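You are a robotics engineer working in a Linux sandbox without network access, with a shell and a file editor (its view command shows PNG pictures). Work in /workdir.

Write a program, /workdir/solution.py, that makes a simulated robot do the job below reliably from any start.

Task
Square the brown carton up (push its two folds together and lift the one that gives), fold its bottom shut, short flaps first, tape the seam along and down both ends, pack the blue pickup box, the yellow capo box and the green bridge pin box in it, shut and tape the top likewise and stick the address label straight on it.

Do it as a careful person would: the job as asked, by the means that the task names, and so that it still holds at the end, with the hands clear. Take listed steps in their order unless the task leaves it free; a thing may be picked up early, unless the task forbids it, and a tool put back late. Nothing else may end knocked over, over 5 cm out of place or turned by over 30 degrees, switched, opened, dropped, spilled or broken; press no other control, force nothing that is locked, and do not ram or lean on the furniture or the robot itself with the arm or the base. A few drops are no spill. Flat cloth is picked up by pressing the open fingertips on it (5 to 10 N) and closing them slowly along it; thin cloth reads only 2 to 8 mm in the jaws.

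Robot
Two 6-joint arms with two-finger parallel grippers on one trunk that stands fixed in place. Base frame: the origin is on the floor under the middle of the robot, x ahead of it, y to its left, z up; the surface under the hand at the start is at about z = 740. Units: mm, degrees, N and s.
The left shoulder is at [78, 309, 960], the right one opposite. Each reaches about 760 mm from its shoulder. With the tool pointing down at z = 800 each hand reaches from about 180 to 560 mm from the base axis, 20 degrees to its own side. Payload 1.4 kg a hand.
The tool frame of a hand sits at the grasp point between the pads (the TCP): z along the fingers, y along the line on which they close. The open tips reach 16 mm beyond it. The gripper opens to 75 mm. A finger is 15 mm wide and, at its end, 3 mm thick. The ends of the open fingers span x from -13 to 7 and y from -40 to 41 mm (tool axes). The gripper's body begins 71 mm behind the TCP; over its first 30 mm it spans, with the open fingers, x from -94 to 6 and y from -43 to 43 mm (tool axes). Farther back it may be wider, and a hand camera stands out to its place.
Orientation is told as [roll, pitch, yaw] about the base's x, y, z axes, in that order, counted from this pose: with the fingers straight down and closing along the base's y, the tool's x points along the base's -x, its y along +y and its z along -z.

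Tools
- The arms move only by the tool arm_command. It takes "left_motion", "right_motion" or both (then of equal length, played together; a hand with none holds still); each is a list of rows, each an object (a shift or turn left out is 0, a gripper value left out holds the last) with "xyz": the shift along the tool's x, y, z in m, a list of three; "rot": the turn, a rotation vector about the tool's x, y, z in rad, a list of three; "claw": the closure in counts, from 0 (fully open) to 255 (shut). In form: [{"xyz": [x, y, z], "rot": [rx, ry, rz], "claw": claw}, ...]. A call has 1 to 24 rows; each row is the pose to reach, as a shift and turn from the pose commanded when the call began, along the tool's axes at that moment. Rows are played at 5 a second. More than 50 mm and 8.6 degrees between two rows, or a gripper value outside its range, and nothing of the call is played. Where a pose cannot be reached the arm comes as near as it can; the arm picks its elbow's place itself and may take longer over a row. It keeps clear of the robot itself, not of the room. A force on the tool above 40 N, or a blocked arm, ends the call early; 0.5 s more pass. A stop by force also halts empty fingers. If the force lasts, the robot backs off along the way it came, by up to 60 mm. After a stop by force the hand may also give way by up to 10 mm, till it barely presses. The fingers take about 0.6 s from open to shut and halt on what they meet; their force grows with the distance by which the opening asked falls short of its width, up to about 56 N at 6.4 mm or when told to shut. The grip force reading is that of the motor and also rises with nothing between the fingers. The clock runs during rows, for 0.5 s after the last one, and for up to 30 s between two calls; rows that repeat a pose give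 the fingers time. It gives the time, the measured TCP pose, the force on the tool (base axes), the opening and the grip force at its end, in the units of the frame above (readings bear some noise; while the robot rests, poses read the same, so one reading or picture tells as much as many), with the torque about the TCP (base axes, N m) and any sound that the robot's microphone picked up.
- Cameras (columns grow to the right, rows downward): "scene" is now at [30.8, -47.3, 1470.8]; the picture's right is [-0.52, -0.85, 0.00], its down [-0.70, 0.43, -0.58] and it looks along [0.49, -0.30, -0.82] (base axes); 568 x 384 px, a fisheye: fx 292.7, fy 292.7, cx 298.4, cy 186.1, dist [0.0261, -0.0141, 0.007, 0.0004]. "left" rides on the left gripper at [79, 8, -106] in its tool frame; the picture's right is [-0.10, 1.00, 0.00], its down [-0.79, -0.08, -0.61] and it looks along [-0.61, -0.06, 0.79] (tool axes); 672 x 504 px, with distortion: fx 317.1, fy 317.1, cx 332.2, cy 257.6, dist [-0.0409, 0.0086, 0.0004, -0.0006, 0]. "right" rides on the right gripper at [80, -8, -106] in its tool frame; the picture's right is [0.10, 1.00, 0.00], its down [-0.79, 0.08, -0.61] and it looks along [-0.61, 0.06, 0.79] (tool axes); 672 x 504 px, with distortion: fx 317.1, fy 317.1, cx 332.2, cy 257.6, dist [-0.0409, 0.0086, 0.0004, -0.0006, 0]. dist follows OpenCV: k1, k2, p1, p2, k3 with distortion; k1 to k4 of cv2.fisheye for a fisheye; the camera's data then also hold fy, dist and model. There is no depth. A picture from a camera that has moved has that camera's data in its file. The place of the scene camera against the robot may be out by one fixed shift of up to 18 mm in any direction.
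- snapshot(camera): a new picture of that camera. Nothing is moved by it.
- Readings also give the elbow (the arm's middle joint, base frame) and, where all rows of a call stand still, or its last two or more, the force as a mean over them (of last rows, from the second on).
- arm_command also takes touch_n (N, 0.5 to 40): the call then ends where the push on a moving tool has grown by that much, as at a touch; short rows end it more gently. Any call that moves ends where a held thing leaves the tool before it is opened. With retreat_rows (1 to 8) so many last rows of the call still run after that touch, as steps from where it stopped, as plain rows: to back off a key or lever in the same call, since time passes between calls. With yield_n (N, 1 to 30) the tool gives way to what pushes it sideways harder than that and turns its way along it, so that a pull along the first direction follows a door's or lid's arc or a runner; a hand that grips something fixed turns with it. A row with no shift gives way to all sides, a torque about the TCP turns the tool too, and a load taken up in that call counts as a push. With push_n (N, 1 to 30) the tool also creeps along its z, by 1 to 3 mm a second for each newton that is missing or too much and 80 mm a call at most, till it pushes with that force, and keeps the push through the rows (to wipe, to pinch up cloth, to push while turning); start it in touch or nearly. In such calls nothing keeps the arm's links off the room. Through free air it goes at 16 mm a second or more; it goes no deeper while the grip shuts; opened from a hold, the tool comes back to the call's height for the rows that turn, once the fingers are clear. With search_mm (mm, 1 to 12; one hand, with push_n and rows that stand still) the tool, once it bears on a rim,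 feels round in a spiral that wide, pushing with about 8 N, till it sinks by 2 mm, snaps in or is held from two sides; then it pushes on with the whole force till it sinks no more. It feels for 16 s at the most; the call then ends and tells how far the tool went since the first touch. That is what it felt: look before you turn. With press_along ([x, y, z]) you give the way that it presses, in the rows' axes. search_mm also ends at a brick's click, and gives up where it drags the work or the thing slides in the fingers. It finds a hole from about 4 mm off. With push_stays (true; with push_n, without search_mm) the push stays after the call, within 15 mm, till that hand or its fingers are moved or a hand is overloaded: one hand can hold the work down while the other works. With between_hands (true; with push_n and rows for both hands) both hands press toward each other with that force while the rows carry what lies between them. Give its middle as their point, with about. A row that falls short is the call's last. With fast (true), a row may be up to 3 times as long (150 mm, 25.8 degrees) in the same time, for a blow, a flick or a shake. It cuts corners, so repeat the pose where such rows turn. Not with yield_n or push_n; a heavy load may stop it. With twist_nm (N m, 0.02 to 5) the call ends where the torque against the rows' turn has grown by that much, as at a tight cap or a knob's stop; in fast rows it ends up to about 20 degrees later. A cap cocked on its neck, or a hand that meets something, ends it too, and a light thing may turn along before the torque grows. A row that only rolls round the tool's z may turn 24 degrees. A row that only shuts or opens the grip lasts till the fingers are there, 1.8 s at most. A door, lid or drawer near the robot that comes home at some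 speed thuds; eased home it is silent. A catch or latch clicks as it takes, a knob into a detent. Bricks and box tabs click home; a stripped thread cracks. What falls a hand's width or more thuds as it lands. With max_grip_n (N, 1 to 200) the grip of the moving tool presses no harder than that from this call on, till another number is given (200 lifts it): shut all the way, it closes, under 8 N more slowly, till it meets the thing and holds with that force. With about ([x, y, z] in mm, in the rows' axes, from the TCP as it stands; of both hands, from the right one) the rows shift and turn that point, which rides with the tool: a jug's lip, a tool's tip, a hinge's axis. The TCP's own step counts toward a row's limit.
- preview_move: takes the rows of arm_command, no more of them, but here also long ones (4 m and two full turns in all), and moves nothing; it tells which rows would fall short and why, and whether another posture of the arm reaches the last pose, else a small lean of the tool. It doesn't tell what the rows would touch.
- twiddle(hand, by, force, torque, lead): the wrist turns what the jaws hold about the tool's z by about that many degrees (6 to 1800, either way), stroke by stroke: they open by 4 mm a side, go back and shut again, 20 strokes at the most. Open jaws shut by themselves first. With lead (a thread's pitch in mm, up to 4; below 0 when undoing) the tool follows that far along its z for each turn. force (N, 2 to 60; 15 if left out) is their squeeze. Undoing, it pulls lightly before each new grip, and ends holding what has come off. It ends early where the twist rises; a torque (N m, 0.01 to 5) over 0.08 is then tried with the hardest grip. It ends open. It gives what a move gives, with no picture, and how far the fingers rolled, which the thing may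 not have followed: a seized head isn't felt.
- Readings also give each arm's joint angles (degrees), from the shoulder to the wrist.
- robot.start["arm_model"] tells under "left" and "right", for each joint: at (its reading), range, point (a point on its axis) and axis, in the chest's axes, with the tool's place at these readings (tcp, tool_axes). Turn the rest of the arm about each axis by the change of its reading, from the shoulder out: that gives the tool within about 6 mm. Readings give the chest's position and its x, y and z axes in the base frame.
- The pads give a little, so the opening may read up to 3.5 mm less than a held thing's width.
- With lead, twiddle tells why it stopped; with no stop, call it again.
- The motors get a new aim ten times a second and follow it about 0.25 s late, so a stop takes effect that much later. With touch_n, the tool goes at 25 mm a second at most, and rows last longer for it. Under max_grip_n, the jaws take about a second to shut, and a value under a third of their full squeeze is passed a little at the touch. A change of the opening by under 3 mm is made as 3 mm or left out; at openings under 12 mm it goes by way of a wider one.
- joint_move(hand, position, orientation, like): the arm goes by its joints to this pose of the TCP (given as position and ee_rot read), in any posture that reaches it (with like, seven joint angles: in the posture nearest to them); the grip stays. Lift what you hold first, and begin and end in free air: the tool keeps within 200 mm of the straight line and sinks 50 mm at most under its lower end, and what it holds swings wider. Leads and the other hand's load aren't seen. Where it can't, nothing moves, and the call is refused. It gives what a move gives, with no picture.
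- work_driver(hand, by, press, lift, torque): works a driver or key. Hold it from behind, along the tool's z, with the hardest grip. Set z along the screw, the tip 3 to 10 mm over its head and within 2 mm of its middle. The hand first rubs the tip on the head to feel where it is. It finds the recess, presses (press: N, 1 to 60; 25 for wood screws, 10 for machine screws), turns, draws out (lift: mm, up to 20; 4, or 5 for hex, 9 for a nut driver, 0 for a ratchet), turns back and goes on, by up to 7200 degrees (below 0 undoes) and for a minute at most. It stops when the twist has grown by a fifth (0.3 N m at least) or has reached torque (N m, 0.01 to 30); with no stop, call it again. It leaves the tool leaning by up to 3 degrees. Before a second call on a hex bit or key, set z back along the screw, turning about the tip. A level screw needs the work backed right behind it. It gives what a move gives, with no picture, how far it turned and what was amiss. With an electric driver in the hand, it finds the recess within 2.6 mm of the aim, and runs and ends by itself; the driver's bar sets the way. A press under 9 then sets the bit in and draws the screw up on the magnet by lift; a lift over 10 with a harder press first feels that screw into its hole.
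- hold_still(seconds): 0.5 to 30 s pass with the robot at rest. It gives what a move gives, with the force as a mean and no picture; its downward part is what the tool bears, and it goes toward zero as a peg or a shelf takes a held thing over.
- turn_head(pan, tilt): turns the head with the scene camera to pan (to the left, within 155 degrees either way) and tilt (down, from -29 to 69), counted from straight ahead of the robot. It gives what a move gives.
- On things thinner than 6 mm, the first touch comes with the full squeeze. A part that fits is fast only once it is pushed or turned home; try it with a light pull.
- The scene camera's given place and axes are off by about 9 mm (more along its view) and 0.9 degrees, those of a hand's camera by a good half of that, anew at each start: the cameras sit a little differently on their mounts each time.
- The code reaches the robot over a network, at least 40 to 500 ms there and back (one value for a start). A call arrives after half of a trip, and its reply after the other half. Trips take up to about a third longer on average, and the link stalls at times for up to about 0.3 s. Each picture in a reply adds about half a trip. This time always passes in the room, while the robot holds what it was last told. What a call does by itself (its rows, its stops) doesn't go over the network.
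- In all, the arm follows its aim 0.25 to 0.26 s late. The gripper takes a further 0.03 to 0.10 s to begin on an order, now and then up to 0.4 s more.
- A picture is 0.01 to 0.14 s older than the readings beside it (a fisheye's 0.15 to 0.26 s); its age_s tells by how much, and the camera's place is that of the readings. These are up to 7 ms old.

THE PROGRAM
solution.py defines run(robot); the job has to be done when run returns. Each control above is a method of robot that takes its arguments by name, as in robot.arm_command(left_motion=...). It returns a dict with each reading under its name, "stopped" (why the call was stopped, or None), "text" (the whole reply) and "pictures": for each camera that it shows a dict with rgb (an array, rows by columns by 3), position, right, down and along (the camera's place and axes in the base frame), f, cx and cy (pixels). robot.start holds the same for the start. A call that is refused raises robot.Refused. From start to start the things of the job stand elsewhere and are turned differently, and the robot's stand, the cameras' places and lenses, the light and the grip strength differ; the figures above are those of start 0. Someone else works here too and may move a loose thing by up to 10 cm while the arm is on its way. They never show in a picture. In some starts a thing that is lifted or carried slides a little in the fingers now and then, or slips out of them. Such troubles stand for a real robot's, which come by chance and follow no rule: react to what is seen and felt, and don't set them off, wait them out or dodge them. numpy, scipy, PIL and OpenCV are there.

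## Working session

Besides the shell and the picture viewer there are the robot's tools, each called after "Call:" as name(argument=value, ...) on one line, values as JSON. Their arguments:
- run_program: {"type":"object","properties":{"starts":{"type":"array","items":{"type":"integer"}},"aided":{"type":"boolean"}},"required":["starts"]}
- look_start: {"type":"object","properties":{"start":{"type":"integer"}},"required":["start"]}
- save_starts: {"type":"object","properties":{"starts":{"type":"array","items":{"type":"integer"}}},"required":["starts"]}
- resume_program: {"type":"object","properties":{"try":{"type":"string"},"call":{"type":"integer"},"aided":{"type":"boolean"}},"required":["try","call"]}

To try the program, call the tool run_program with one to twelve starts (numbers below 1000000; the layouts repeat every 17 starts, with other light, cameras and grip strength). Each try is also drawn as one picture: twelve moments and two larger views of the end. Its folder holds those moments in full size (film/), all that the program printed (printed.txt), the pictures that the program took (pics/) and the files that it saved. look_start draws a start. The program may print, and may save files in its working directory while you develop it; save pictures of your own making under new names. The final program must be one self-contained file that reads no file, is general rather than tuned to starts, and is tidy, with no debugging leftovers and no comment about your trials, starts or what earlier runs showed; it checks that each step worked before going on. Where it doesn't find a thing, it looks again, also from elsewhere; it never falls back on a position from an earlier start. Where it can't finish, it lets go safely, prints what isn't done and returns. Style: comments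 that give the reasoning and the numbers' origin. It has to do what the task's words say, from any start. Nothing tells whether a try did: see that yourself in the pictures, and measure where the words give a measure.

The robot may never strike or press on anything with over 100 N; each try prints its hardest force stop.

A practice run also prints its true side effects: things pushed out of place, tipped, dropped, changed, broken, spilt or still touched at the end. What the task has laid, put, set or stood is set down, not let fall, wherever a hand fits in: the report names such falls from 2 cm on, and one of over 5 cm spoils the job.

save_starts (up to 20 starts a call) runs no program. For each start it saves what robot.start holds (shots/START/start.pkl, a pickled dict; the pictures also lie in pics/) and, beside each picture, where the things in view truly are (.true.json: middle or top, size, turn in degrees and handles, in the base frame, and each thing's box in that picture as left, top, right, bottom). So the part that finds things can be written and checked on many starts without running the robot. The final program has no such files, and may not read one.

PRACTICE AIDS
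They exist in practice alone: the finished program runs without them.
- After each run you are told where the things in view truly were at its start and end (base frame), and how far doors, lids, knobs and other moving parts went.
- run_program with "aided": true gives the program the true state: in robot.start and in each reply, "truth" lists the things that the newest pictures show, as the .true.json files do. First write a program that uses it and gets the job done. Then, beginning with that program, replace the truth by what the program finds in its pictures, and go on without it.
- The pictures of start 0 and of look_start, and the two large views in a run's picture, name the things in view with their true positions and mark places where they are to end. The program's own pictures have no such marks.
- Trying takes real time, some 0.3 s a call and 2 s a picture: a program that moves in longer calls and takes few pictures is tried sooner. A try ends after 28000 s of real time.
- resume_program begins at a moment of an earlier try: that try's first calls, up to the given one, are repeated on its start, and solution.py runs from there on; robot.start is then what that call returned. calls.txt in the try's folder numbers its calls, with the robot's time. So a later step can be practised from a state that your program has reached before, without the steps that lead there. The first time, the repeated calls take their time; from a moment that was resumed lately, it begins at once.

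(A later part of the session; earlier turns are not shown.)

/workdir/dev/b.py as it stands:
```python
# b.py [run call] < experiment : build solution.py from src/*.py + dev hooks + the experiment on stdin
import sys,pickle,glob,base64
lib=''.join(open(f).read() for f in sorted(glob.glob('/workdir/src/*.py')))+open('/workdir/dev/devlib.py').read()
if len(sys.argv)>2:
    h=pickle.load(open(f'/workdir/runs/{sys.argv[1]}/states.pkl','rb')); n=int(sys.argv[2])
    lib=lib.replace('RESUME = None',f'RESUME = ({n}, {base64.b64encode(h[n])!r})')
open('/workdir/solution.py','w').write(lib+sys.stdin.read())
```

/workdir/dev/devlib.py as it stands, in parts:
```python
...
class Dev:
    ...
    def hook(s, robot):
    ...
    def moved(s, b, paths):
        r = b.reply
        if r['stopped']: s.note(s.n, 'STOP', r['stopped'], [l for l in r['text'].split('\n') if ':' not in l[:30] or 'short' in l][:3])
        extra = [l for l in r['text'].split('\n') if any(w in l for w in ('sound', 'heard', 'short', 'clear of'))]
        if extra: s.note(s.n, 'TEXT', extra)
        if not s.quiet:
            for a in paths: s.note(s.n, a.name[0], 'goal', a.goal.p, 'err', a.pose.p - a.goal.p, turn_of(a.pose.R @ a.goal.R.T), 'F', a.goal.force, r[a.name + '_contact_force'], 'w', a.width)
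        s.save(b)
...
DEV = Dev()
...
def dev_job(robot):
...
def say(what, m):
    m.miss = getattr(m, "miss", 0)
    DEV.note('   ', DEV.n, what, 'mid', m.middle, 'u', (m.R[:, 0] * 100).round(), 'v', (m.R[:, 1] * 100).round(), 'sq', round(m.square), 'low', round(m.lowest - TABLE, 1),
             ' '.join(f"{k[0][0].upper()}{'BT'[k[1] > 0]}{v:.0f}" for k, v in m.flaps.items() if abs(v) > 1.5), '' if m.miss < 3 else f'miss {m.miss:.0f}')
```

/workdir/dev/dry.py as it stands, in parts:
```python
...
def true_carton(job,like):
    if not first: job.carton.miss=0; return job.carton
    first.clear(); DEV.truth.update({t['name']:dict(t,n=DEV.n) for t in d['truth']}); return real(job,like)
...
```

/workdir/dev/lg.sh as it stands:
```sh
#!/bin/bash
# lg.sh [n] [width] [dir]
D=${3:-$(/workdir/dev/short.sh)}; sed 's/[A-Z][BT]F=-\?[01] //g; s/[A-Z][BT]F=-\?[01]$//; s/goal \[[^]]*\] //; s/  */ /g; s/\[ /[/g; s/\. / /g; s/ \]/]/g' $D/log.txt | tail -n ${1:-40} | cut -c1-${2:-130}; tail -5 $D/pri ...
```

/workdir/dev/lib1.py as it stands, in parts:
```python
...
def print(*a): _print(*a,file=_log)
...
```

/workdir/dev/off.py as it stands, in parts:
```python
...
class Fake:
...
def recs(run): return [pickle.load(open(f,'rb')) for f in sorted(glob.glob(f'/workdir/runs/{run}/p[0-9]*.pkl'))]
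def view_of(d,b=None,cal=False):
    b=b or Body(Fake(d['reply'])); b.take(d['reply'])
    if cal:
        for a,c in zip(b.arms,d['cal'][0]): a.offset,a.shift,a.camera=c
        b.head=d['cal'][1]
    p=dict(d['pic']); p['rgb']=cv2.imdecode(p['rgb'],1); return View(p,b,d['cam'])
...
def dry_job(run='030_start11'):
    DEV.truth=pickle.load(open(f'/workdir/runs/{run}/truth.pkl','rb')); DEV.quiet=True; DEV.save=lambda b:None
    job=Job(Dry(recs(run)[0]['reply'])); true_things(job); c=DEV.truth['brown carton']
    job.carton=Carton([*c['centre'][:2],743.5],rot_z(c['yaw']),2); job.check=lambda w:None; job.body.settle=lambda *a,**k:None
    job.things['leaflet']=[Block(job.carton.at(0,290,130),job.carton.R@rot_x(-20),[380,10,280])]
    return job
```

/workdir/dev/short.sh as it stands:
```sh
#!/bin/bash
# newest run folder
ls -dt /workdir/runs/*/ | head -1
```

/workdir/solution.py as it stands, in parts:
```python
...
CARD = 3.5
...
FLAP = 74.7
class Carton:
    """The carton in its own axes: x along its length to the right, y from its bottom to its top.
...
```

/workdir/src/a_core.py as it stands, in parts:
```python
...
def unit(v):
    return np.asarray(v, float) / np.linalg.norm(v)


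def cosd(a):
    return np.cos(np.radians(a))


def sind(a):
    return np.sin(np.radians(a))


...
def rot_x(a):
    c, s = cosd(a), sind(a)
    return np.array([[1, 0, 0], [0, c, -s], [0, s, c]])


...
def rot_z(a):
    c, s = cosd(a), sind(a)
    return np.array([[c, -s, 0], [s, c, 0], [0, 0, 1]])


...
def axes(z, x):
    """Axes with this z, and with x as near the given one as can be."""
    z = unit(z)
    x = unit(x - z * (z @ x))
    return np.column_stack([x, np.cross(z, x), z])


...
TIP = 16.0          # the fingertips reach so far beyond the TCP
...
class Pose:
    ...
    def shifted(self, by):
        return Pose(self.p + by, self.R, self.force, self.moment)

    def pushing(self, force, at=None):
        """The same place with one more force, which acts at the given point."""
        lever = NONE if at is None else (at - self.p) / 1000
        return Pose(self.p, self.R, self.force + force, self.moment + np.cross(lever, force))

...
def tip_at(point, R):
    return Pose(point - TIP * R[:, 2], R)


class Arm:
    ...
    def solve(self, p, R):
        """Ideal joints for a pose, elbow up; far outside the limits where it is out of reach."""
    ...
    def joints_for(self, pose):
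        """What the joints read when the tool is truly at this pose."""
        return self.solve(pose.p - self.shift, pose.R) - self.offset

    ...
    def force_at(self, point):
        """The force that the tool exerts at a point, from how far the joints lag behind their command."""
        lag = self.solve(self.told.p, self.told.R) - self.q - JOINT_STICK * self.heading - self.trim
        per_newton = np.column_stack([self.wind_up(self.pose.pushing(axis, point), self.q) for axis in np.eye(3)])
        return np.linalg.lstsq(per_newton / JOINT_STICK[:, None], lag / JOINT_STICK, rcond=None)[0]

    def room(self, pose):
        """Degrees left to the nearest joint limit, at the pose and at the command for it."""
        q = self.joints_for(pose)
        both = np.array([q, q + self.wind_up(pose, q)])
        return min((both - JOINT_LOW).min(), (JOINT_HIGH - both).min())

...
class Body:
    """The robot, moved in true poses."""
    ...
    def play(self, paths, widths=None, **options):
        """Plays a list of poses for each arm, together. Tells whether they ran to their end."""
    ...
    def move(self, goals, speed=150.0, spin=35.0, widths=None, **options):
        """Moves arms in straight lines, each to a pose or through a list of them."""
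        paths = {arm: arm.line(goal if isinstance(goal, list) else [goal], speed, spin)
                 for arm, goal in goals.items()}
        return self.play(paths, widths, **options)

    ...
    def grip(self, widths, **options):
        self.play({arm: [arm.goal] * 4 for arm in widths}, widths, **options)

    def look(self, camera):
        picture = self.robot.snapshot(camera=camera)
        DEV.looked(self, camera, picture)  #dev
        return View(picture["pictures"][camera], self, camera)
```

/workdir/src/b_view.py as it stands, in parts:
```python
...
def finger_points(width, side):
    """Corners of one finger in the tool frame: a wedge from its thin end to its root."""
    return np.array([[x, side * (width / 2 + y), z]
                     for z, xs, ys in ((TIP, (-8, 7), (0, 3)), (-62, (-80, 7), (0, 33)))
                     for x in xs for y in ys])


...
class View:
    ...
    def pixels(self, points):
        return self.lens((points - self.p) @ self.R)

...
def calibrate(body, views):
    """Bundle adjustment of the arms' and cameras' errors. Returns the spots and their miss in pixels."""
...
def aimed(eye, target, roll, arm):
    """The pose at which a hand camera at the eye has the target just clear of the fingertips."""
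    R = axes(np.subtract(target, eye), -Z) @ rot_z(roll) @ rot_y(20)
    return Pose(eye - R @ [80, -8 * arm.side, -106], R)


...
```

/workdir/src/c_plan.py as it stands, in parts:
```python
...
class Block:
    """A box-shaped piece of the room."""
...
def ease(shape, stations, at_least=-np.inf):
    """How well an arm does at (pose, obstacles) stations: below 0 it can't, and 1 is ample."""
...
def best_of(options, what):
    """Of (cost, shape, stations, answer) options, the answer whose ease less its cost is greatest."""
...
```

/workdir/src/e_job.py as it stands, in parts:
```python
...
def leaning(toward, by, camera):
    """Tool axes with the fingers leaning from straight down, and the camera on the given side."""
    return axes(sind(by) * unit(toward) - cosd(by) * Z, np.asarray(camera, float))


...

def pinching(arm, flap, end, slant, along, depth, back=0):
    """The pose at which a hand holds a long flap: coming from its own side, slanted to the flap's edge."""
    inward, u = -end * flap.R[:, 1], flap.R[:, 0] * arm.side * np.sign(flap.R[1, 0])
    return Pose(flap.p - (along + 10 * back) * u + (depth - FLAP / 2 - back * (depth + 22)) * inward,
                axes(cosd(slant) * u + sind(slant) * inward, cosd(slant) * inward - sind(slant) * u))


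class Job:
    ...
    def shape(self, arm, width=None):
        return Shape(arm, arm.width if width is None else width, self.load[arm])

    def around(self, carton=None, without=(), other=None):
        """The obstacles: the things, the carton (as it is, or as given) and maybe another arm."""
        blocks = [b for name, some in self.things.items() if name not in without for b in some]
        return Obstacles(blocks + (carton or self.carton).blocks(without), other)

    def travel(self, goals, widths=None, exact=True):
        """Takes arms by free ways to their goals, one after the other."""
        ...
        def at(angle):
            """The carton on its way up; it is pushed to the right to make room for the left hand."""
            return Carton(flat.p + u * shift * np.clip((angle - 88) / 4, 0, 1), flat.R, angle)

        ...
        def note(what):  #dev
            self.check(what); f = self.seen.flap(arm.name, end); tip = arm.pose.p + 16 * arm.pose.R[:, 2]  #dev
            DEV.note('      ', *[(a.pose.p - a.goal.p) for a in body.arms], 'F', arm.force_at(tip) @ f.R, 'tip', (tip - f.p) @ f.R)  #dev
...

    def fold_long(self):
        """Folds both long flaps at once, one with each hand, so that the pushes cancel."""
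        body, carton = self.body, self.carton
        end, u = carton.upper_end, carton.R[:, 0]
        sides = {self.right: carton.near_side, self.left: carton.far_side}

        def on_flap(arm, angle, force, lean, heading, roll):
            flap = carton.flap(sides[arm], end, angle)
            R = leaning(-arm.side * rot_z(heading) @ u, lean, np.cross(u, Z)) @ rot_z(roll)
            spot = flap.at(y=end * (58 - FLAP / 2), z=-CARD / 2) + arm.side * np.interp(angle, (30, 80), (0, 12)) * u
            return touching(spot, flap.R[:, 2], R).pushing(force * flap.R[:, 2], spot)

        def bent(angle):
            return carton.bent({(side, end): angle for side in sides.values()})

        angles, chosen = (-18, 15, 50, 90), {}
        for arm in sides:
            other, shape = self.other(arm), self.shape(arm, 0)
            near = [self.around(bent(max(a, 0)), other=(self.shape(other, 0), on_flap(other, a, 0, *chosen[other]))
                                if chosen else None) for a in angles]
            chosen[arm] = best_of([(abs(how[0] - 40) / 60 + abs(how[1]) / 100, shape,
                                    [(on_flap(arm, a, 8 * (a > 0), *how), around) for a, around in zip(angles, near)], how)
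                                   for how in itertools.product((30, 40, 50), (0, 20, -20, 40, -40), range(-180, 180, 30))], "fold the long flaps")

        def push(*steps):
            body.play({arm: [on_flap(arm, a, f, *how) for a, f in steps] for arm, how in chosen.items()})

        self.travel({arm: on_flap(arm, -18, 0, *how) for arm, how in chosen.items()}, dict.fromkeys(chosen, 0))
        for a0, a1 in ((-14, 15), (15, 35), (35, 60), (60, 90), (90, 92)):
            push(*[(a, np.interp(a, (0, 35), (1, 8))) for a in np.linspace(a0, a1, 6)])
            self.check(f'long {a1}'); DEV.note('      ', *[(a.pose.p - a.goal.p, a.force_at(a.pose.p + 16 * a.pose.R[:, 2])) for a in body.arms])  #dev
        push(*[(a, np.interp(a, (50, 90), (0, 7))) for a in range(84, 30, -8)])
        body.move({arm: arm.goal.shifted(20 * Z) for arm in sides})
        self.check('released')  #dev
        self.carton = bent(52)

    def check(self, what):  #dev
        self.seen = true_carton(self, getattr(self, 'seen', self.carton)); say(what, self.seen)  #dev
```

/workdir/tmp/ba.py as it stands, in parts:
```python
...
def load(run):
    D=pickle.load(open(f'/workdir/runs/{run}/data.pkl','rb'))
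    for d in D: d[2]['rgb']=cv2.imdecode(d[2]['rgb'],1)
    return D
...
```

```bash
cd /workdir
cat > tmp/g.py <<'E'
from off import *
job=dry_job('030_start3'); R=job.right
g=DEV.truth['red tape gun']; G=rot_z(g['yaw']); head=np.array(g['centre'])+G@[130,-35,0]
out=[]
for az,el,d in ((180,85,190),(180,60,200),(90,65,190),(270,65,190),(100,35,190),(60,45,190),(140,40,190),(250,35,190),(0,75,190),(300,45,190),(30,55,190)):
    eye=head+d*np.array([cosd(el)*cosd(az),cosd(el)*sind(az),sind(el)])
    best=max(((ease(job.shape(R,75),[(aimed(eye,head,r,R).shifted(-5*Z),job.around())]),r) for r in range(-180,180,10)))
    print(az,el,best)
    if best[0]>0: out.append((eye.round().tolist(),best[1]))
print(head,out)
E
dev/py tmp/g.py
```

```text
180 85 (1.0, 140)
180 60 (1.0, 110)
90 65 (1.0, 50)
270 65 (1.0, 10)
100 35 (1.0, 40)
60 45 (1.0, 0)
140 40 (1.0, 30)
250 35 (np.float64(0.790646990962634), 0)
0 75 (1.0, 90)
300 45 (np.float64(-1.587284048243897), -60)
30 55 (np.float64(0.7014955774395636), 100)
[ 474.6 -486.5  769. ] [([458.0, -487.0, 958.0], 140), ([375.0, -487.0, 942.0], 110), ([475.0, -406.0, 941.0], 50), ([475.0, -567.0, 941.0], 10), ([448.0, -333.0, 878.0], 40), ([542.0, -370.0, 903.0], 0), ([363.0, -393.0, 891.0], 30), ([421.0, -633.0, 878.0], 0), ([524.0, -487.0, 953.0], 90), ([569.0, -432.0, 925.0], 100)]
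```

```bash
cd /workdir && python dev/b.py <<'E'
def run(robot):
    job = Job(DEV.hook(robot)); b = job.body; L, R = b.arms; DEV.quiet = True
    job.carton = Carton([345,-100,743.5], rot_z(-76), 2); job.things['g'] = [Block([342,-463,769], rot_z(5), [307,125,58])]
    job.things['leaflet'] = [Block(job.carton.at(0,290,130), job.carton.R@rot_x(-20), [380,10,280])]
    head = np.array([474.6, -486.5, 769.])
    for eye, r in [([458.0, -487.0, 958.0], 140), ([375.0, -487.0, 942.0], 110), ([475.0, -406.0, 941.0], 50), ([475.0, -567.0, 941.0], 10), ([448.0, -333.0, 878.0], 40), ([542.0, -370.0, 903.0], 0), ([363.0, -393.0, 891.0], 30), ([421.0, -633.0, 878.0], 0), ([524.0, -487.0, 953.0], 90), ([569.0, -432.0, 925.0], 100)]:
        job.travel({R: aimed(np.array(eye) + 15*Z, head, r, R)}, exact=False); b.grip({R: 75}); b.look('right')
E
```

```text
(no output)
```

Call:
run_program(starts=[3], aided=true)

```text
start 3: the program ran to its end; ended at 54 s after 32 calls; force stops 0; side effects: none; picture: runs/051_start3/film.png
truly, at the start (base frame, mm): brown carton middle [345.0, -100.0, 742.0], turned -76.0 degrees; blue pickup box middle [238.0, 213.0, 758.0], turned -95.0 degrees; brown carton inside top [302.0, -110.0, 818.0], turned -76.0 degrees; yellow capo box middle [369.0, 104.0, 754.0], turned -88.0 degrees; green bridge pin box middle [474.0, 131.0, 753.0], turned 139.0 degrees; address label middle [580.0, 146.0, 815.0], turned -96.0 degrees; brown carton left wall middle [337.0, -65.0, 748.0], turned to 2.0 degrees (shut 90.0, open 0.0); brown carton left bottom flap middle [254.0, -86.0, 748.0], turned to 0.0 degrees (shut 90.0, open 0.0); brown carton front bottom flap middle [259.0, -121.0, 742.0], turned to 0.0 degrees (shut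 90.0, open 0.0); brown carton left top flap middle [419.0, -45.0, 748.0], turned to 0.0 degrees (shut 90.0, open 0.0); brown carton front top flap middle [431.0, -78.0, 742.0], turned to 0.0 degrees (shut 90.0, open 0.0); brown carton back wall middle [381.0, -245.0, 751.0], turned to 178.0 degrees (shut 90.0, open 0.0); brown carton back bottom flap middle [295.0, -266.0, 751.0], turned to 0.0 degrees (shut 90.0, open 0.0); brown carton back top flap middle [467.0, -224.0, 751.0], turned to 0.0 degrees (shut 90.0, open 0.0); new potentiometer middle [313.0, 331.0, 758.0], turned -90.0 degrees; cream coil cover middle [372.0, 330.0, 749.0], turned -90.0 degrees
truly, at the end (base frame, mm): brown carton middle [345.0, -100.0, 742.0], turned -76.0 degrees; blue pickup box middle [238.0, 213.0, 758.0], turned -95.0 degrees; brown carton inside top [302.0, -110.0, 818.0], turned -76.0 degrees; yellow capo box middle [369.0, 104.0, 754.0], turned -88.0 degrees; green bridge pin box middle [474.0, 131.0, 753.0], turned 139.0 degrees; address label middle [580.0, 146.0, 815.0], turned -96.0 degrees; red tape gun middle [342.0, -463.0, 769.0], turned 5.0 degrees; brown carton right wall middle [389.0, -279.0, 744.0], turned to 2.0 degrees (shut 90.0, open 0.0); brown carton back top flap middle [467.0, -224.0, 751.0], turned to 0.0 degrees (shut 90.0, open 0.0); brown carton back wall middle [381.0, -245.0, 751.0], turned to 178.0 degrees (shut 90.0, open 0.0); brown carton right bottom flap middle [307.0, -299.0, 744.0], turned to -0.0 degrees (shut 90.0, open 0.0); brown carton back bottom flap middle [295.0, -266.0, 751.0], turned to 0.0 degrees (shut 90.0, open 0.0); treble side tuner middle [305.0, -650.0, 766.0], turned -90.0 degrees; carton leaflet middle [640.0,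 -174.0, 873.0], turned -90.0 degrees; brown carton left wall middle [337.0, -65.0, 748.0], turned to 2.0 degrees (shut 90.0, open 0.0); brown carton left top flap middle [419.0, -45.0, 748.0], turned to 0.0 degrees (shut 90.0, open 0.0)
truly, parts that move: brown carton left wall turns from 90 (shut) to 0 (open) degrees: 2 at the start, 2 to 2 on the way, 2 at the end; brown carton left bottom flap turns from 90 (shut) to 0 (open) degrees: 0 at the start, 0 to 0 on the way, 0 at the end; brown carton front bottom flap turns from 90 (shut) to 0 (open) degrees: 0 at the start, 0 to 0 on the way, 0 at the end; brown carton left top flap turns from 90 (shut) to 0 (open) degrees: 0 at the start, 0 to 0 on the way, 0 at the end; brown carton front top flap turns from 90 (shut) to 0 (open) degrees: 0 at the start, 0 to 0 on the way, 0 at the end; brown carton back wall turns from 90 (shut) to 0 (open) degrees: 178 at the start, 178 to 178 on the way, 178 at the end; brown carton back bottom flap turns from 90 (shut) to 0 (open) degrees: 0 at the start, 0 to 0 on the way, 0 at the end; brown carton back top flap turns from 90 (shut) to 0 (open) degrees: 0 at the start, 0 to 0 on the way, 0 at the end
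```

```bash
cd /workdir && cat > tmp/g.py <<'E'
from off import *
A=recs('030_start3'); B=recs('051_start3'); b=Body(Fake(A[0]['reply'])); V=[view_of(d,b) for d in A+B]
DEV.note=lambda *a:None
spots,miss=calibrate(b,V); print(miss)
T=pickle.load(open('/workdir/runs/030_start3/truth.pkl','rb'))['red tape gun']; G=rot_z(T['yaw']); c=np.array(T['centre']); head=c+G@[120,-30,0]
pickle.dump([(v.p,v.R) for v in V],open('/workdir/tmp/cams51.pkl','wb'))
ims=[]
for d,v in zip(B,V[len(A):]):
    # re-aim a virtual camera at the head, upright
    R=axes(head-v.p,np.cross(head-v.p,Z) if abs(unit(head-v.p)[2])<.93 else -G[:,1]); n=400; f=n*np.linalg.norm(head-v.p)/150
    yy,xx=np.mgrid[:n,:n]; ray=np.stack([(xx-n/2)/f,(yy-n/2)/f,np.ones((n,n))],-1)@R.T
    px=v.pixels(v.p+100*ray).astype(np.float32); im=cv2.remap(v.rgb[...,::-1],px[...,0],px[...,1],cv2.INTER_CUBIC); im=(255*(im/255.)**.75).astype(np.uint8)
    cv2.putText(im,str(d['n']),(5,20),0,.6,(0,255,255),1); ims.append(im)
ims+=[ims[0]*0]*2
cv2.imwrite('/workdir/tmp/m.png',np.vstack([np.hstack(ims[i:i+4]) for i in (0,4,8)]))
E
dev/py tmp/g.py
```

```text
0.24943386911406396
```

View /workdir/tmp/m.png

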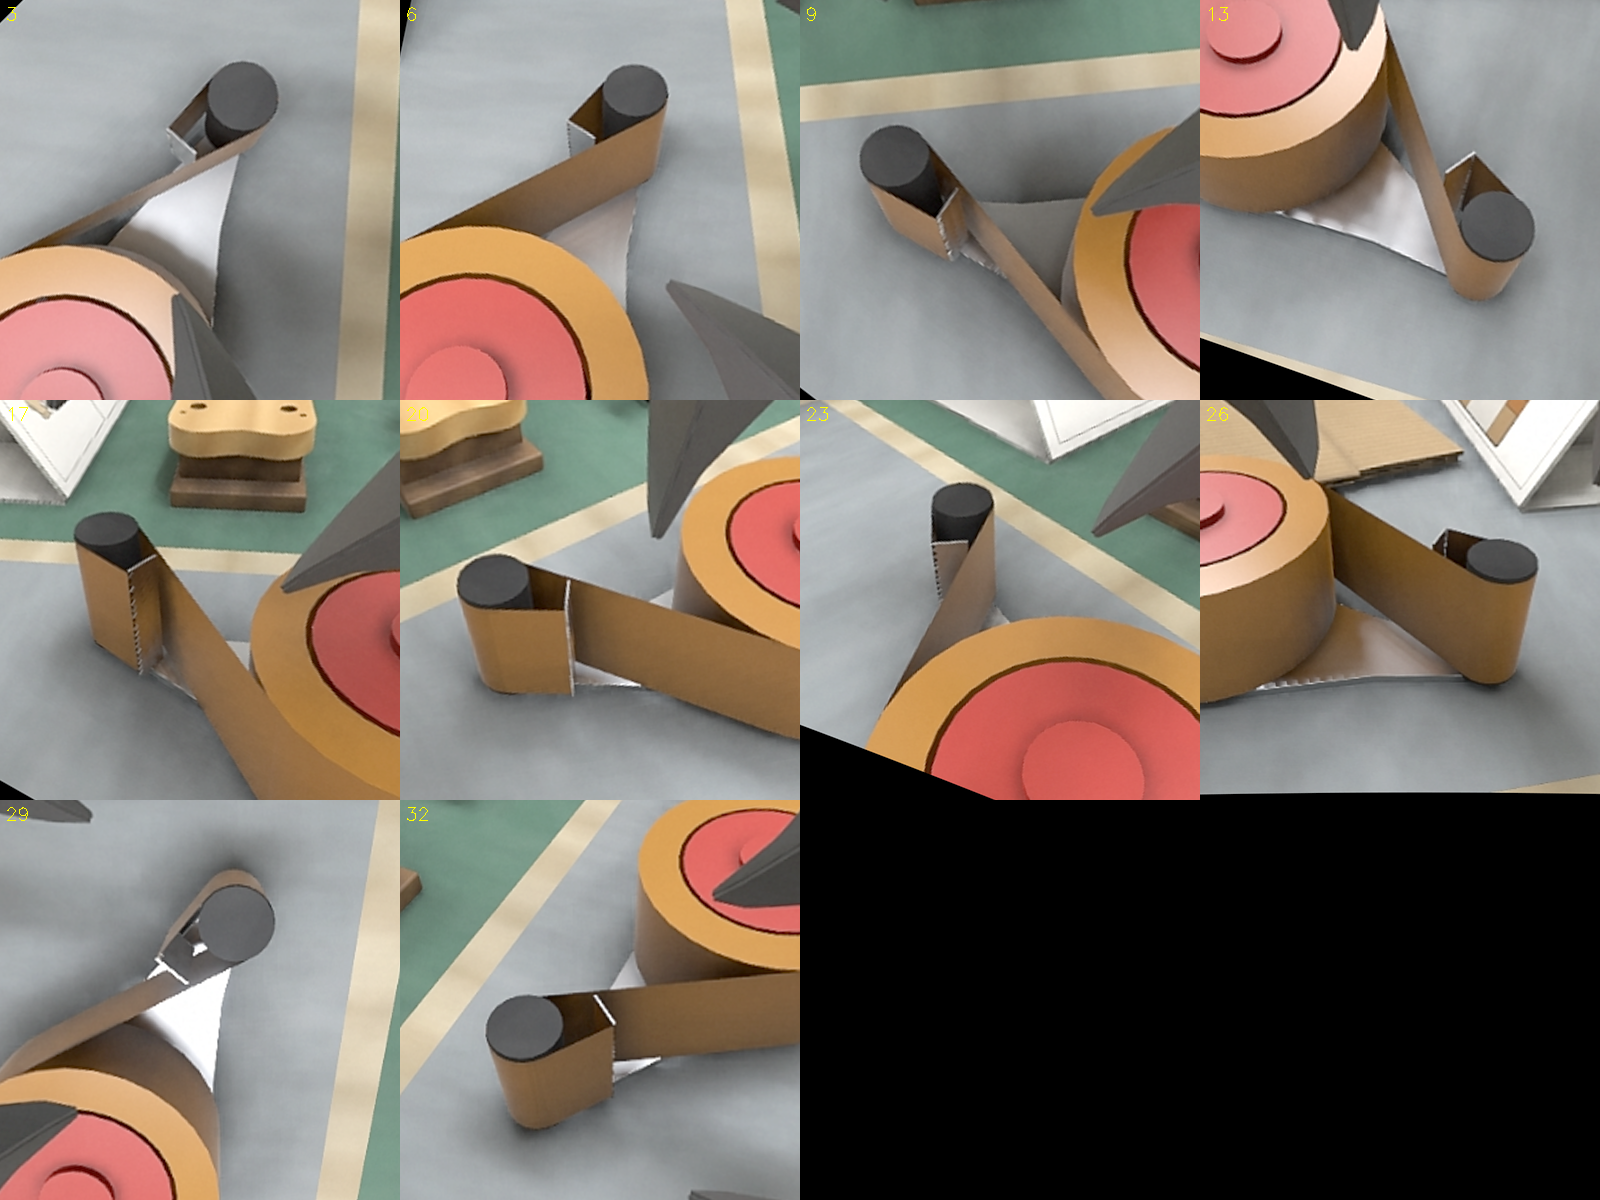

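```bash
cd /workdir && cat > tmp/g.py <<'E'
from off import *
A=recs('030_start3'); B=recs('051_start3'); b=Body(Fake(A[0]['reply'])); V=[view_of(d,b) for d in A+B]
for v,(p,R) in zip(V,pickle.load(open('/workdir/tmp/cams51.pkl','rb'))): v.p,v.R=p,R
T=pickle.load(open('/workdir/runs/030_start3/truth.pkl','rb'))['red tape gun']; G=rot_z(T['yaw']); c=np.array(T['centre'])
V=V[len(A):]
def ortho(v,z,x0=-40,x1=165,y0=-75,y1=75,s=3.6):
    yy,xx=np.mgrid[:int((y1-y0)*s),:int((x1-x0)*s)]; P=c+np.stack([x0+xx/s,y1-yy/s,0*xx+z-769],-1)@G.T
    px=v.pixels(P).astype(np.float32); im=cv2.remap(v.rgb[...,::-1],px[...,0],px[...,1],cv2.INTER_CUBIC); im=(255*(im/255.)**.75).astype(np.uint8)
    for x in range(-160,170,20):
        for y in range(-80,80,20): cv2.drawMarker(im,(int((x-x0)*s),int((y1-y)*s)),(0,255,0) if x%100 or y%100 else (255,0,0),0,7,1)
    return im
cv2.imwrite('/workdir/tmp/m.png',np.vstack([np.hstack([ortho(V[0],795),ortho(V[8],795)]),np.hstack([ortho(V[2],795),ortho(V[3],742)])]))
# triangulate roller top centre, blade tip, blade root from the virtual crops
head=c+G@[120,-30,0]
def ray(i,x,y):
    v=V[i]; R=axes(head-v.p,np.cross(head-v.p,Z) if abs(unit(head-v.p)[2])<.93 else -G[:,1]); f=400*np.linalg.norm(head-v.p)/150
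    return v.p,unit(R@[(x%400-200)/f,(y%400-200)/f,1])
def tri(obs):
    M=sum(np.eye(3)-np.outer(d,d) for p,d in (ray(*o) for o in obs)); r=sum((np.eye(3)-np.outer(d,d))@p for p,d in (ray(*o) for o in obs)); x=np.linalg.solve(M,r)
    return (x-c)@G,[round(np.linalg.norm(np.cross(x-p,d)),1) for p,d in (ray(*o) for o in obs)]
print('roller top',tri([(0,243,97),(1,636,92),(2,895,158),(3,1497,226),(4,107,531),(5,493,581),(6,963,502),(7,1503,560),(8,237,923),(9,524,1028)]))
print('blade tip top',tri([(0,167,129),(1,568,119),(2,937,218),(3,1475,152),(4,128,570),(5,566,609),(8,160,958),(9,615,1023)]))
print('blade root top',tri([(2,957,189),(3,1446,174),(4,155,556),(5,570,580),(8,187,983),(9,595,996)]))
print('blade tip bottom',tri([(4,141,673),(5,572,696),(9,613,1097),(2,950,258)]))
E
dev/py tmp/g.py
```

```text
roller top (array([154. , -43.7,  21.1]), [np.float64(0.7), np.float64(2.0), np.float64(0.4), np.float64(1.3), np.float64(0.8), np.float64(0.9), np.float64(0.5), np.float64(1.0), np.float64(0.8), np.float64(1.0)])
blade tip top (array([143.1, -18.1,  21.9]), [np.float64(0.5), np.float64(2.1), np.float64(0.3), np.float64(1.2), np.float64(0.7), np.float64(0.7), np.float64(0.7), np.float64(1.8)])
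blade root top (array([135. , -26.9,  22.1]), [np.float64(0.4), np.float64(0.6), np.float64(0.6), np.float64(0.4), np.float64(1.1), np.float64(0.8)])
blade tip bottom (array([143. , -17.8, -26.8]), [np.float64(0.3), np.float64(0.9), np.float64(1.8), np.float64(2.0)])
```

View /workdir/tmp/m.png

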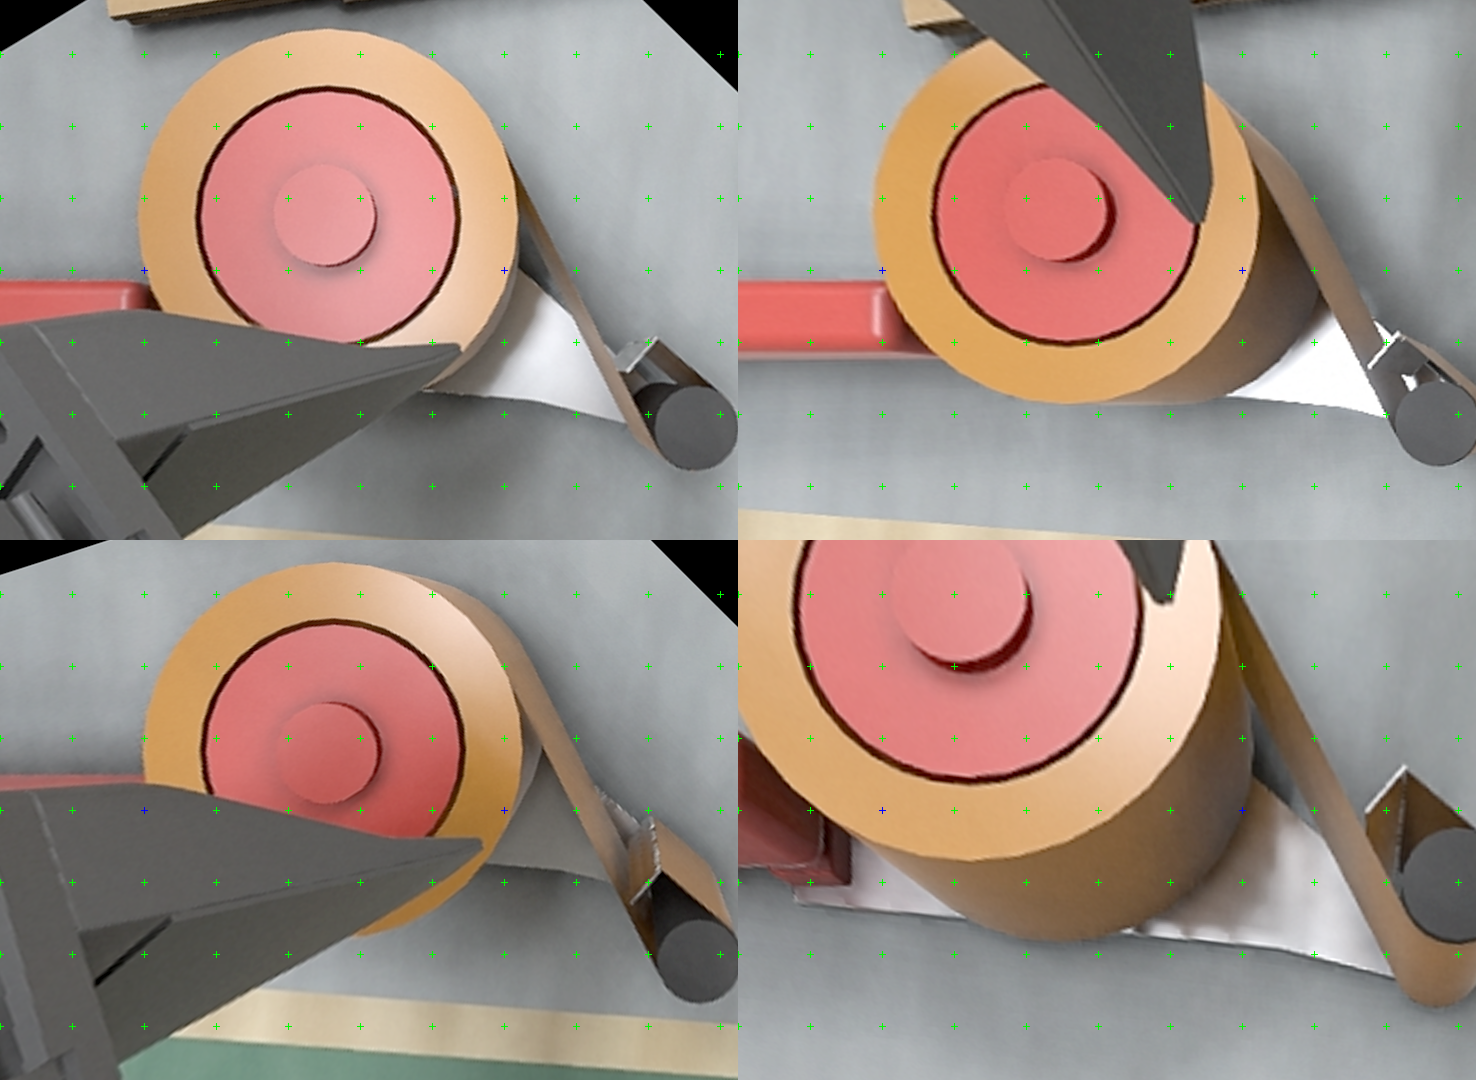

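```bash
cd /workdir
python - <<'E'
s=open('src/e_job.py').read()
s=s.replace('''def pinching(''','''def against(flap, end, along, lever, R, force):
    """The pose at which the shut fingers push a flap with their tip this far from its crease.

    Where they lean over the flap's edge, they bear on that instead. Also gives how far off the tip then is.
    """
    ends, roots = np.vstack([finger_points(0, side) for side in (1, -1)]).reshape(2, 2, 4, 3).swapaxes(0, 1)
    outline = (ends + np.linspace(0, 0.6, 25)[:, None, None, None] * (roots - ends)).reshape(-1, 3) - TIP * Z
    outline = outline @ R.T @ flap.R + [along, end * (lever - FLAP / 2), 0]
    first = outline[np.argmax(np.where(end * outline[:, 1] < FLAP / 2, outline[:, 2], -np.inf))]
    pose = tip_at(flap.at(along, end * (lever - FLAP / 2), -CARD / 2 - first[2]), R)
    return pose.pushing(force * flap.R[:, 2], flap.at(*first[:2])), first[2]


def pinching(''')
a=s.index('    def fold_long(self):'); b=s.index('    def check(self, what):  #dev')
s=s[:a]+'''    def fold_long(self):
        """Folds both long flaps at once, one with each hand, so that the pushes cancel."""
        body, carton = self.body, self.carton
        end, u = carton.upper_end, carton.R[:, 0]
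        sides = {self.right: carton.far_side, self.left: carton.near_side}

        def on_flap(arm, angle, force, lean, heading, roll):
            flap, toward = carton.flap(sides[arm], end, angle), -arm.side * rot_z(-arm.side * heading) @ u
            along = arm.side * np.sign(flap.R[:, 0] @ u) * np.interp(angle, (30, 80), (0, 10))
            return against(flap, end, along, 57, leaning(toward, lean, -toward) @ rot_z(roll), force)

        def bent(angle):
            return carton.bent({(side, end): angle for side in sides.values()})

        angles, chosen = (-18, 15, 50, 90), {}
        for arm in sides:
            other, shape = self.other(arm), self.shape(arm, 0)
            near = [self.around(bent(max(a, 0)), other=(self.shape(other, 0), on_flap(other, a, 0, *chosen[other])[0])
                                if chosen else None) for a in angles]
            chosen[arm] = best_of([(abs(how[0] - 40) / 60 + how[1] / 150 + on_flap(arm, 0, 0, *how)[1] / 15, shape,
                                    [(on_flap(arm, a, 8 * (a > 0), *how)[0], around) for a, around in zip(angles, near)], how)
                                   for how in itertools.product((30, 40, 50), (0, 15, 30, 45), range(-90, 91, 15))], "fold the long flaps")
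            DEV.note('dry', 'standoff', on_flap(arm, 0, 0, *chosen[arm])[1])  #dev

        def push(*steps):
            body.play({arm: [on_flap(arm, a, f, *how)[0] for a, f in steps] for arm, how in chosen.items()})

        self.travel({arm: on_flap(arm, -18, 0, *how)[0] for arm, how in chosen.items()}, dict.fromkeys(chosen, 0))
        self.check('there')  #dev
        for a0, a1 in ((-14, 15), (15, 35), (35, 60), (60, 90), (90, 92)):
            push(*[(a, np.interp(a, (0, 35), (1, 8))) for a in np.linspace(a0, a1, 6)])
            self.check(f'long {a1}'); DEV.note('      ', *[(a.pose.p - a.goal.p, a.force_at(a.pose.p + 16 * a.pose.R[:, 2])) for a in body.arms])  #dev
        push(*[(a, np.interp(a, (50, 90), (0, 7))) for a in range(84, 30, -8)])
        body.move({arm: arm.goal.shifted(20 * Z) for arm in sides})
        self.check('released')  #dev
        self.carton = bent(52)

'''+s[b:]
open('src/e_job.py','w').write(s)
E
python dev/dry.py 050_start11 111 <<'E'
def run(robot):
    job = dev_job(robot); DEV.quiet = True; b = job.body; L, R = b.arms
    job.carton = c = true_carton(job, Carton([360,-193,866],rot_z(-75)@rot_x(-90),88).bent({('right',-1):78,('left',-1):86})); say('start', c)
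    job.fold_long()
E
```

```text
choose fold the long flaps 0.86 -0.58 [40, 30, 30] 
dry standoff 18.52726424057169
choose fold the long flaps 1.0 0.41 [40, 15, 90] 
dry standoff 7.356200088963516
route right 0.0 13
route left 0.0 26
dry ok 15.6 s
```

```bash
cd /workdir && cat > tmp/g.py <<'E'
from off import *
job=dry_job(); c=Carton([360,-193,866],rot_z(-75)@rot_x(-90),88); c=c.moved(np.array([437,-168,866.]),c.R); job.carton=c
u=c.R[:,0]; end=-1
for arm,side in ((job.right,'back'),(job.left,'front')):
  res=[]
  for lean,heading,roll in itertools.product((20,30,40,50),(0,15,30,45,60,90),range(-180,180,15)):
    toward=-arm.side*rot_z(-arm.side*heading)@u; R=leaning(toward,lean,-toward)@rot_z(roll)
    P=[against(c.flap(side,end,a),end,0,57,R,8*(a>0)) for a in (-18,0,50,90)]
    res.append((round(P[1][1],1),lean,heading,roll,round(min(arm.room(p) for p,_ in P)),arm.joints_for(P[0][0]).round()))
  for r in sorted([r for r in res if r[4]>8],key=lambda r:r[0])[:8]: print(arm.name,r)
E
dev/py tmp/g.py
```

```text
right (np.float64(15.3), 30, 45, 45, 10, array([10., 55., 27., 78., 68., -1.]))
right (np.float64(16.3), 30, 45, 30, 11, array([ 12.,  54.,  28.,  77.,  68., -14.]))
right (np.float64(17.3), 30, 30, -45, 15, array([  13.,   43.,   49.,   73.,   64., -103.]))
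right (np.float64(17.3), 30, 60, 30, 25, array([13., 44., 47., 63., 74.,  1.]))
right (np.float64(17.8), 30, 90, 0, 33, array([18., 38., 57., 55., 92.,  3.]))
right (np.float64(17.9), 20, 90, -90, 21, array([ 24.,  42.,  51.,  67.,  93., -82.]))
right (np.float64(17.9), 20, 90, 90, 23, array([13., 40., 55., 65., 89., 88.]))
right (np.float64(18.2), 20, 60, -60, 16, array([ 20.,  44.,  46.,  72.,  82., -84.]))
left (np.float64(2.6), 50, 60, 45, 33, array([ 72.,  52.,  41.,  55., 130.,   0.]))
left (np.float64(2.8), 50, 45, 30, 54, array([ 70.,  38.,  66.,  34., 119.,  -2.]))
left (np.float64(3.3), 50, 60, 60, 33, array([ 73.,  53.,  40.,  55., 131., -14.]))
left (np.float64(3.5), 40, 45, 45, 30, array([ 69.,  49.,  41.,  56., 114., -13.]))
left (np.float64(3.6), 40, 45, 30, 30, array([ 68.,  49.,  42.,  56., 113.,   1.]))
left (np.float64(3.7), 50, 45, 45, 54, array([ 71.,  38.,  66.,  34., 120., -16.]))
left (np.float64(3.8), 50, 30, 15, 62, array([ 66.,  31.,  78.,  24., 106.,  -1.]))
left (np.float64(3.8), 50, 30, 30, 62, array([ 67.,  31.,  78.,  23., 107., -15.]))
```

Call:
resume_program(try="050_start11", call=111, aided=true)

```text
start 11: the program ran to its end; ended at 208 s after 22 calls; force stops 0; side effects: order carton back bottom is still touched; order carton front bottom is still touched; picture: runs/052_start11/film.png
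truly, at the start (base frame, mm): brown carton middle [386.0, -157.0, 742.0], turned -86.0 degrees; blue pickup box middle [261.0, 81.0, 758.0], turned 111.0 degrees; brown carton inside top [342.0, -160.0, 818.0], turned -86.0 degrees; yellow capo box middle [411.0, 72.0, 754.0], turned 136.0 degrees; green bridge pin box middle [453.0, 190.0, 753.0], turned 128.0 degrees; address label middle [584.0, 97.0, 815.0], turned -85.0 degrees; knurled brass nut middle [256.0, 400.0, 756.0], turned -90.0 degrees; chrome dome knob middle [310.0, 410.0, 749.0], turned -90.0 degrees; knurled brass nut middle [256.0, 350.0, 756.0], turned -90.0 degrees; new potentiometer middle [363.0, 417.0, 758.0], turned -90.0 degrees; chrome dome knob middle [310.0, 350.0, 749.0], turned -90.0 degrees; nut rail middle [256.0, 350.0, 747.0], turned -90.0 degrees; brown carton left bottom flap middle [299.0, -128.0, 748.0], turned to 0.0 degrees (shut 90.0, open 0.0); brown carton front bottom flap middle [298.0, -163.0, 742.0], turned to 0.0 degrees (shut 90.0, open 0.0); new potentiometer middle [363.0, 349.0, 758.0], turned -90.0 degrees; knurled brass nut middle [256.0, 300.0, 756.0], turned -90.0 degrees
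truly, at the end (base frame, mm): brown carton middle [377.0, -184.0, 894.0], turned -81.0 degrees; blue pickup box middle [261.0, 81.0, 758.0], turned 111.0 degrees; brown carton inside top [453.0, -176.0, 940.0], turned -81.0 degrees; yellow capo box middle [411.0, 72.0, 754.0], turned 136.0 degrees; address label middle [584.0, 97.0, 815.0], turned -85.0 degrees; brown carton back bottom flap middle [509.0, -164.0, 980.0], turned to 29.6 degrees (shut 90.0, open 0.0); brown carton front bottom flap middle [378.0, -191.0, 982.0], turned to 0.8 degrees (shut 90.0, open 0.0); brown carton left bottom flap middle [443.0, -100.0, 949.0], turned to 88.2 degrees (shut 90.0, open 0.0); brown carton back wall middle [528.0, -155.0, 897.0], turned to 87.7 degrees (shut 90.0, open 0.0); brown carton right bottom flap middle [462.0, -247.0, 942.0], turned to 80.3 degrees (shut 90.0, open 0.0); brown carton left wall middle [436.0, -59.0, 905.0], turned to 92.4 degrees (shut 90.0, open 0.0); brown carton front top flap middle [377.0, -176.0, 805.0], turned to -0.6 degrees (shut 90.0, open 0.0); brown carton back top flap middle [528.0, -147.0, 808.0], turned to 0.8 degrees (shut 90.0, open 0.0); brown carton left top flap middle [437.0, -53.0, 820.0], turned to 1.1 degrees (shut 90.0, open 0.0); carton leaflet middle [679.0, -207.0, 873.0], turned -87.0 degrees; label feeder middle [610.0, 99.0, 777.0], turned -85.0 degrees
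truly, parts that move: brown carton left bottom flap turns from 90 (shut) to 0 (open) degrees: 0 at the start, 0 to 157.9 on the way, 88.2 at the end; brown carton front bottom flap turns from 90 (shut) to 0 (open) degrees: 0 at the start, -3.9 to 10.4 on the way, 0.8 at the end; brown carton right wall turns from 90 (shut) to 0 (open) degrees: 76.7 at the start, 76.7 to 92.9 on the way, 92.4 at the end; brown carton left wall turns from 90 (shut) to 0 (open) degrees: 76.7 at the start, 76.7 to 92.9 on the way, 92.4 at the end; brown carton right bottom flap turns from 90 (shut) to 0 (open) degrees: -0 at the start, -0 to 142.7 on the way, 80.3 at the end; brown carton right top flap turns from 90 (shut) to 0 (open) degrees: -0 at the start, -0 to -0 on the way, -0 at the end; brown carton back bottom flap turns from 90 (shut) to 0 (open) degrees: -2.9 at the start, -6 to 40.4 on the way, 29.6 at the end; brown carton front top flap turns from 90 (shut) to 0 (open) degrees: 0.9 at the start, -3.9 to 2.8 on the way, -0.6 at the end
```

```bash
cd /workdir && dev/lg.sh 60 190
```

```text
 112 start mid [437.1 -167.9 866.4] u [26 -96 0.] v [0 -0 -100.] sq 88 low 0.8 RB78 BB-6 LB86 
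choose fold the long flaps 0.86 -0.58 [40, 30, 30] 
dry standoff 18.52726424057169
choose fold the long flaps 1.0 0.41 [40, 15, 90] 
dry standoff 7.356200088963516
route right 0.0 13
route left 0.0 26
 120 there mid [437 -167.9 866.3] u [26 -96 0.] v [-0 -0 -100.] sq 88 low 0.8 RB78 BB-6 LB86 
 122 long 15 mid [439.5 -167.5 866.4] u [22 -98 0.] v [-0 -0 -100.] sq 90 low 0.7 FB10 RB78 BB15 LB86 
 (array([-2.5, 2.5, -1.9]), array([4.2, 0.6, -1.7])) (array([0.7, 1.3, -4.1]), array([-4.7, -2.1, 0.7]))
 124 long 35 mid [439.6 -170.4 866.8] u [17 -98 -0.] v [1 0 -100.] sq 91 low 0.6 FB6 FT3 RB79 BB22 LB86 
 (array([-24 , -5.4, -13.8]), array([10.1, 1.4, -4.8])) (array([13 , 2.6, -0.3]), array([-10.1, -4.1, -2.3]))
 126 long 60 mid [441.2 -171.1 866.2] u [17 -99 -0.] v [0 0 -100.] sq 92 low 0.4 FB3 FT3 RB80 BB26 LB87 
 (array([-44.2, -9.4, -27.4]), array([9.5, 2.3, -5.5])) (array([30.8, 10.3, 13.5]), array([-9.7, -5.6, -4.9]))
 128 long 90 mid [447.5 -171.1 866] u [14 -99 0.] v [-0 -0 -100.] sq 92 low 0.5 RB83 BB40 LB88 
 (array([-52.2, -0.2, -42]), array([6.4, 1.1, -5.6])) (array([37.5, 13.3, 27.1]), array([-6.2, -4.4, -8.7]))
 130 long 92 mid [448.5 -171 866.1] u [14 -99 0.] v [-0 -0 -100.] sq 92 low 0.4 FT-2 RB83 BB40 LB88 
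 (array([-51.1, -0.4, -40.3]), array([6.2, 0.9, -5.8])) (array([38.4, 13 , 28]), array([-5.7, -3.9, -9.6]))
 133 released mid [452.8 -169.1 895.3] u [15 -99 -8.] v [1 8 -100.] sq 92 low 19.9 RB80 BB30 LB88 
```

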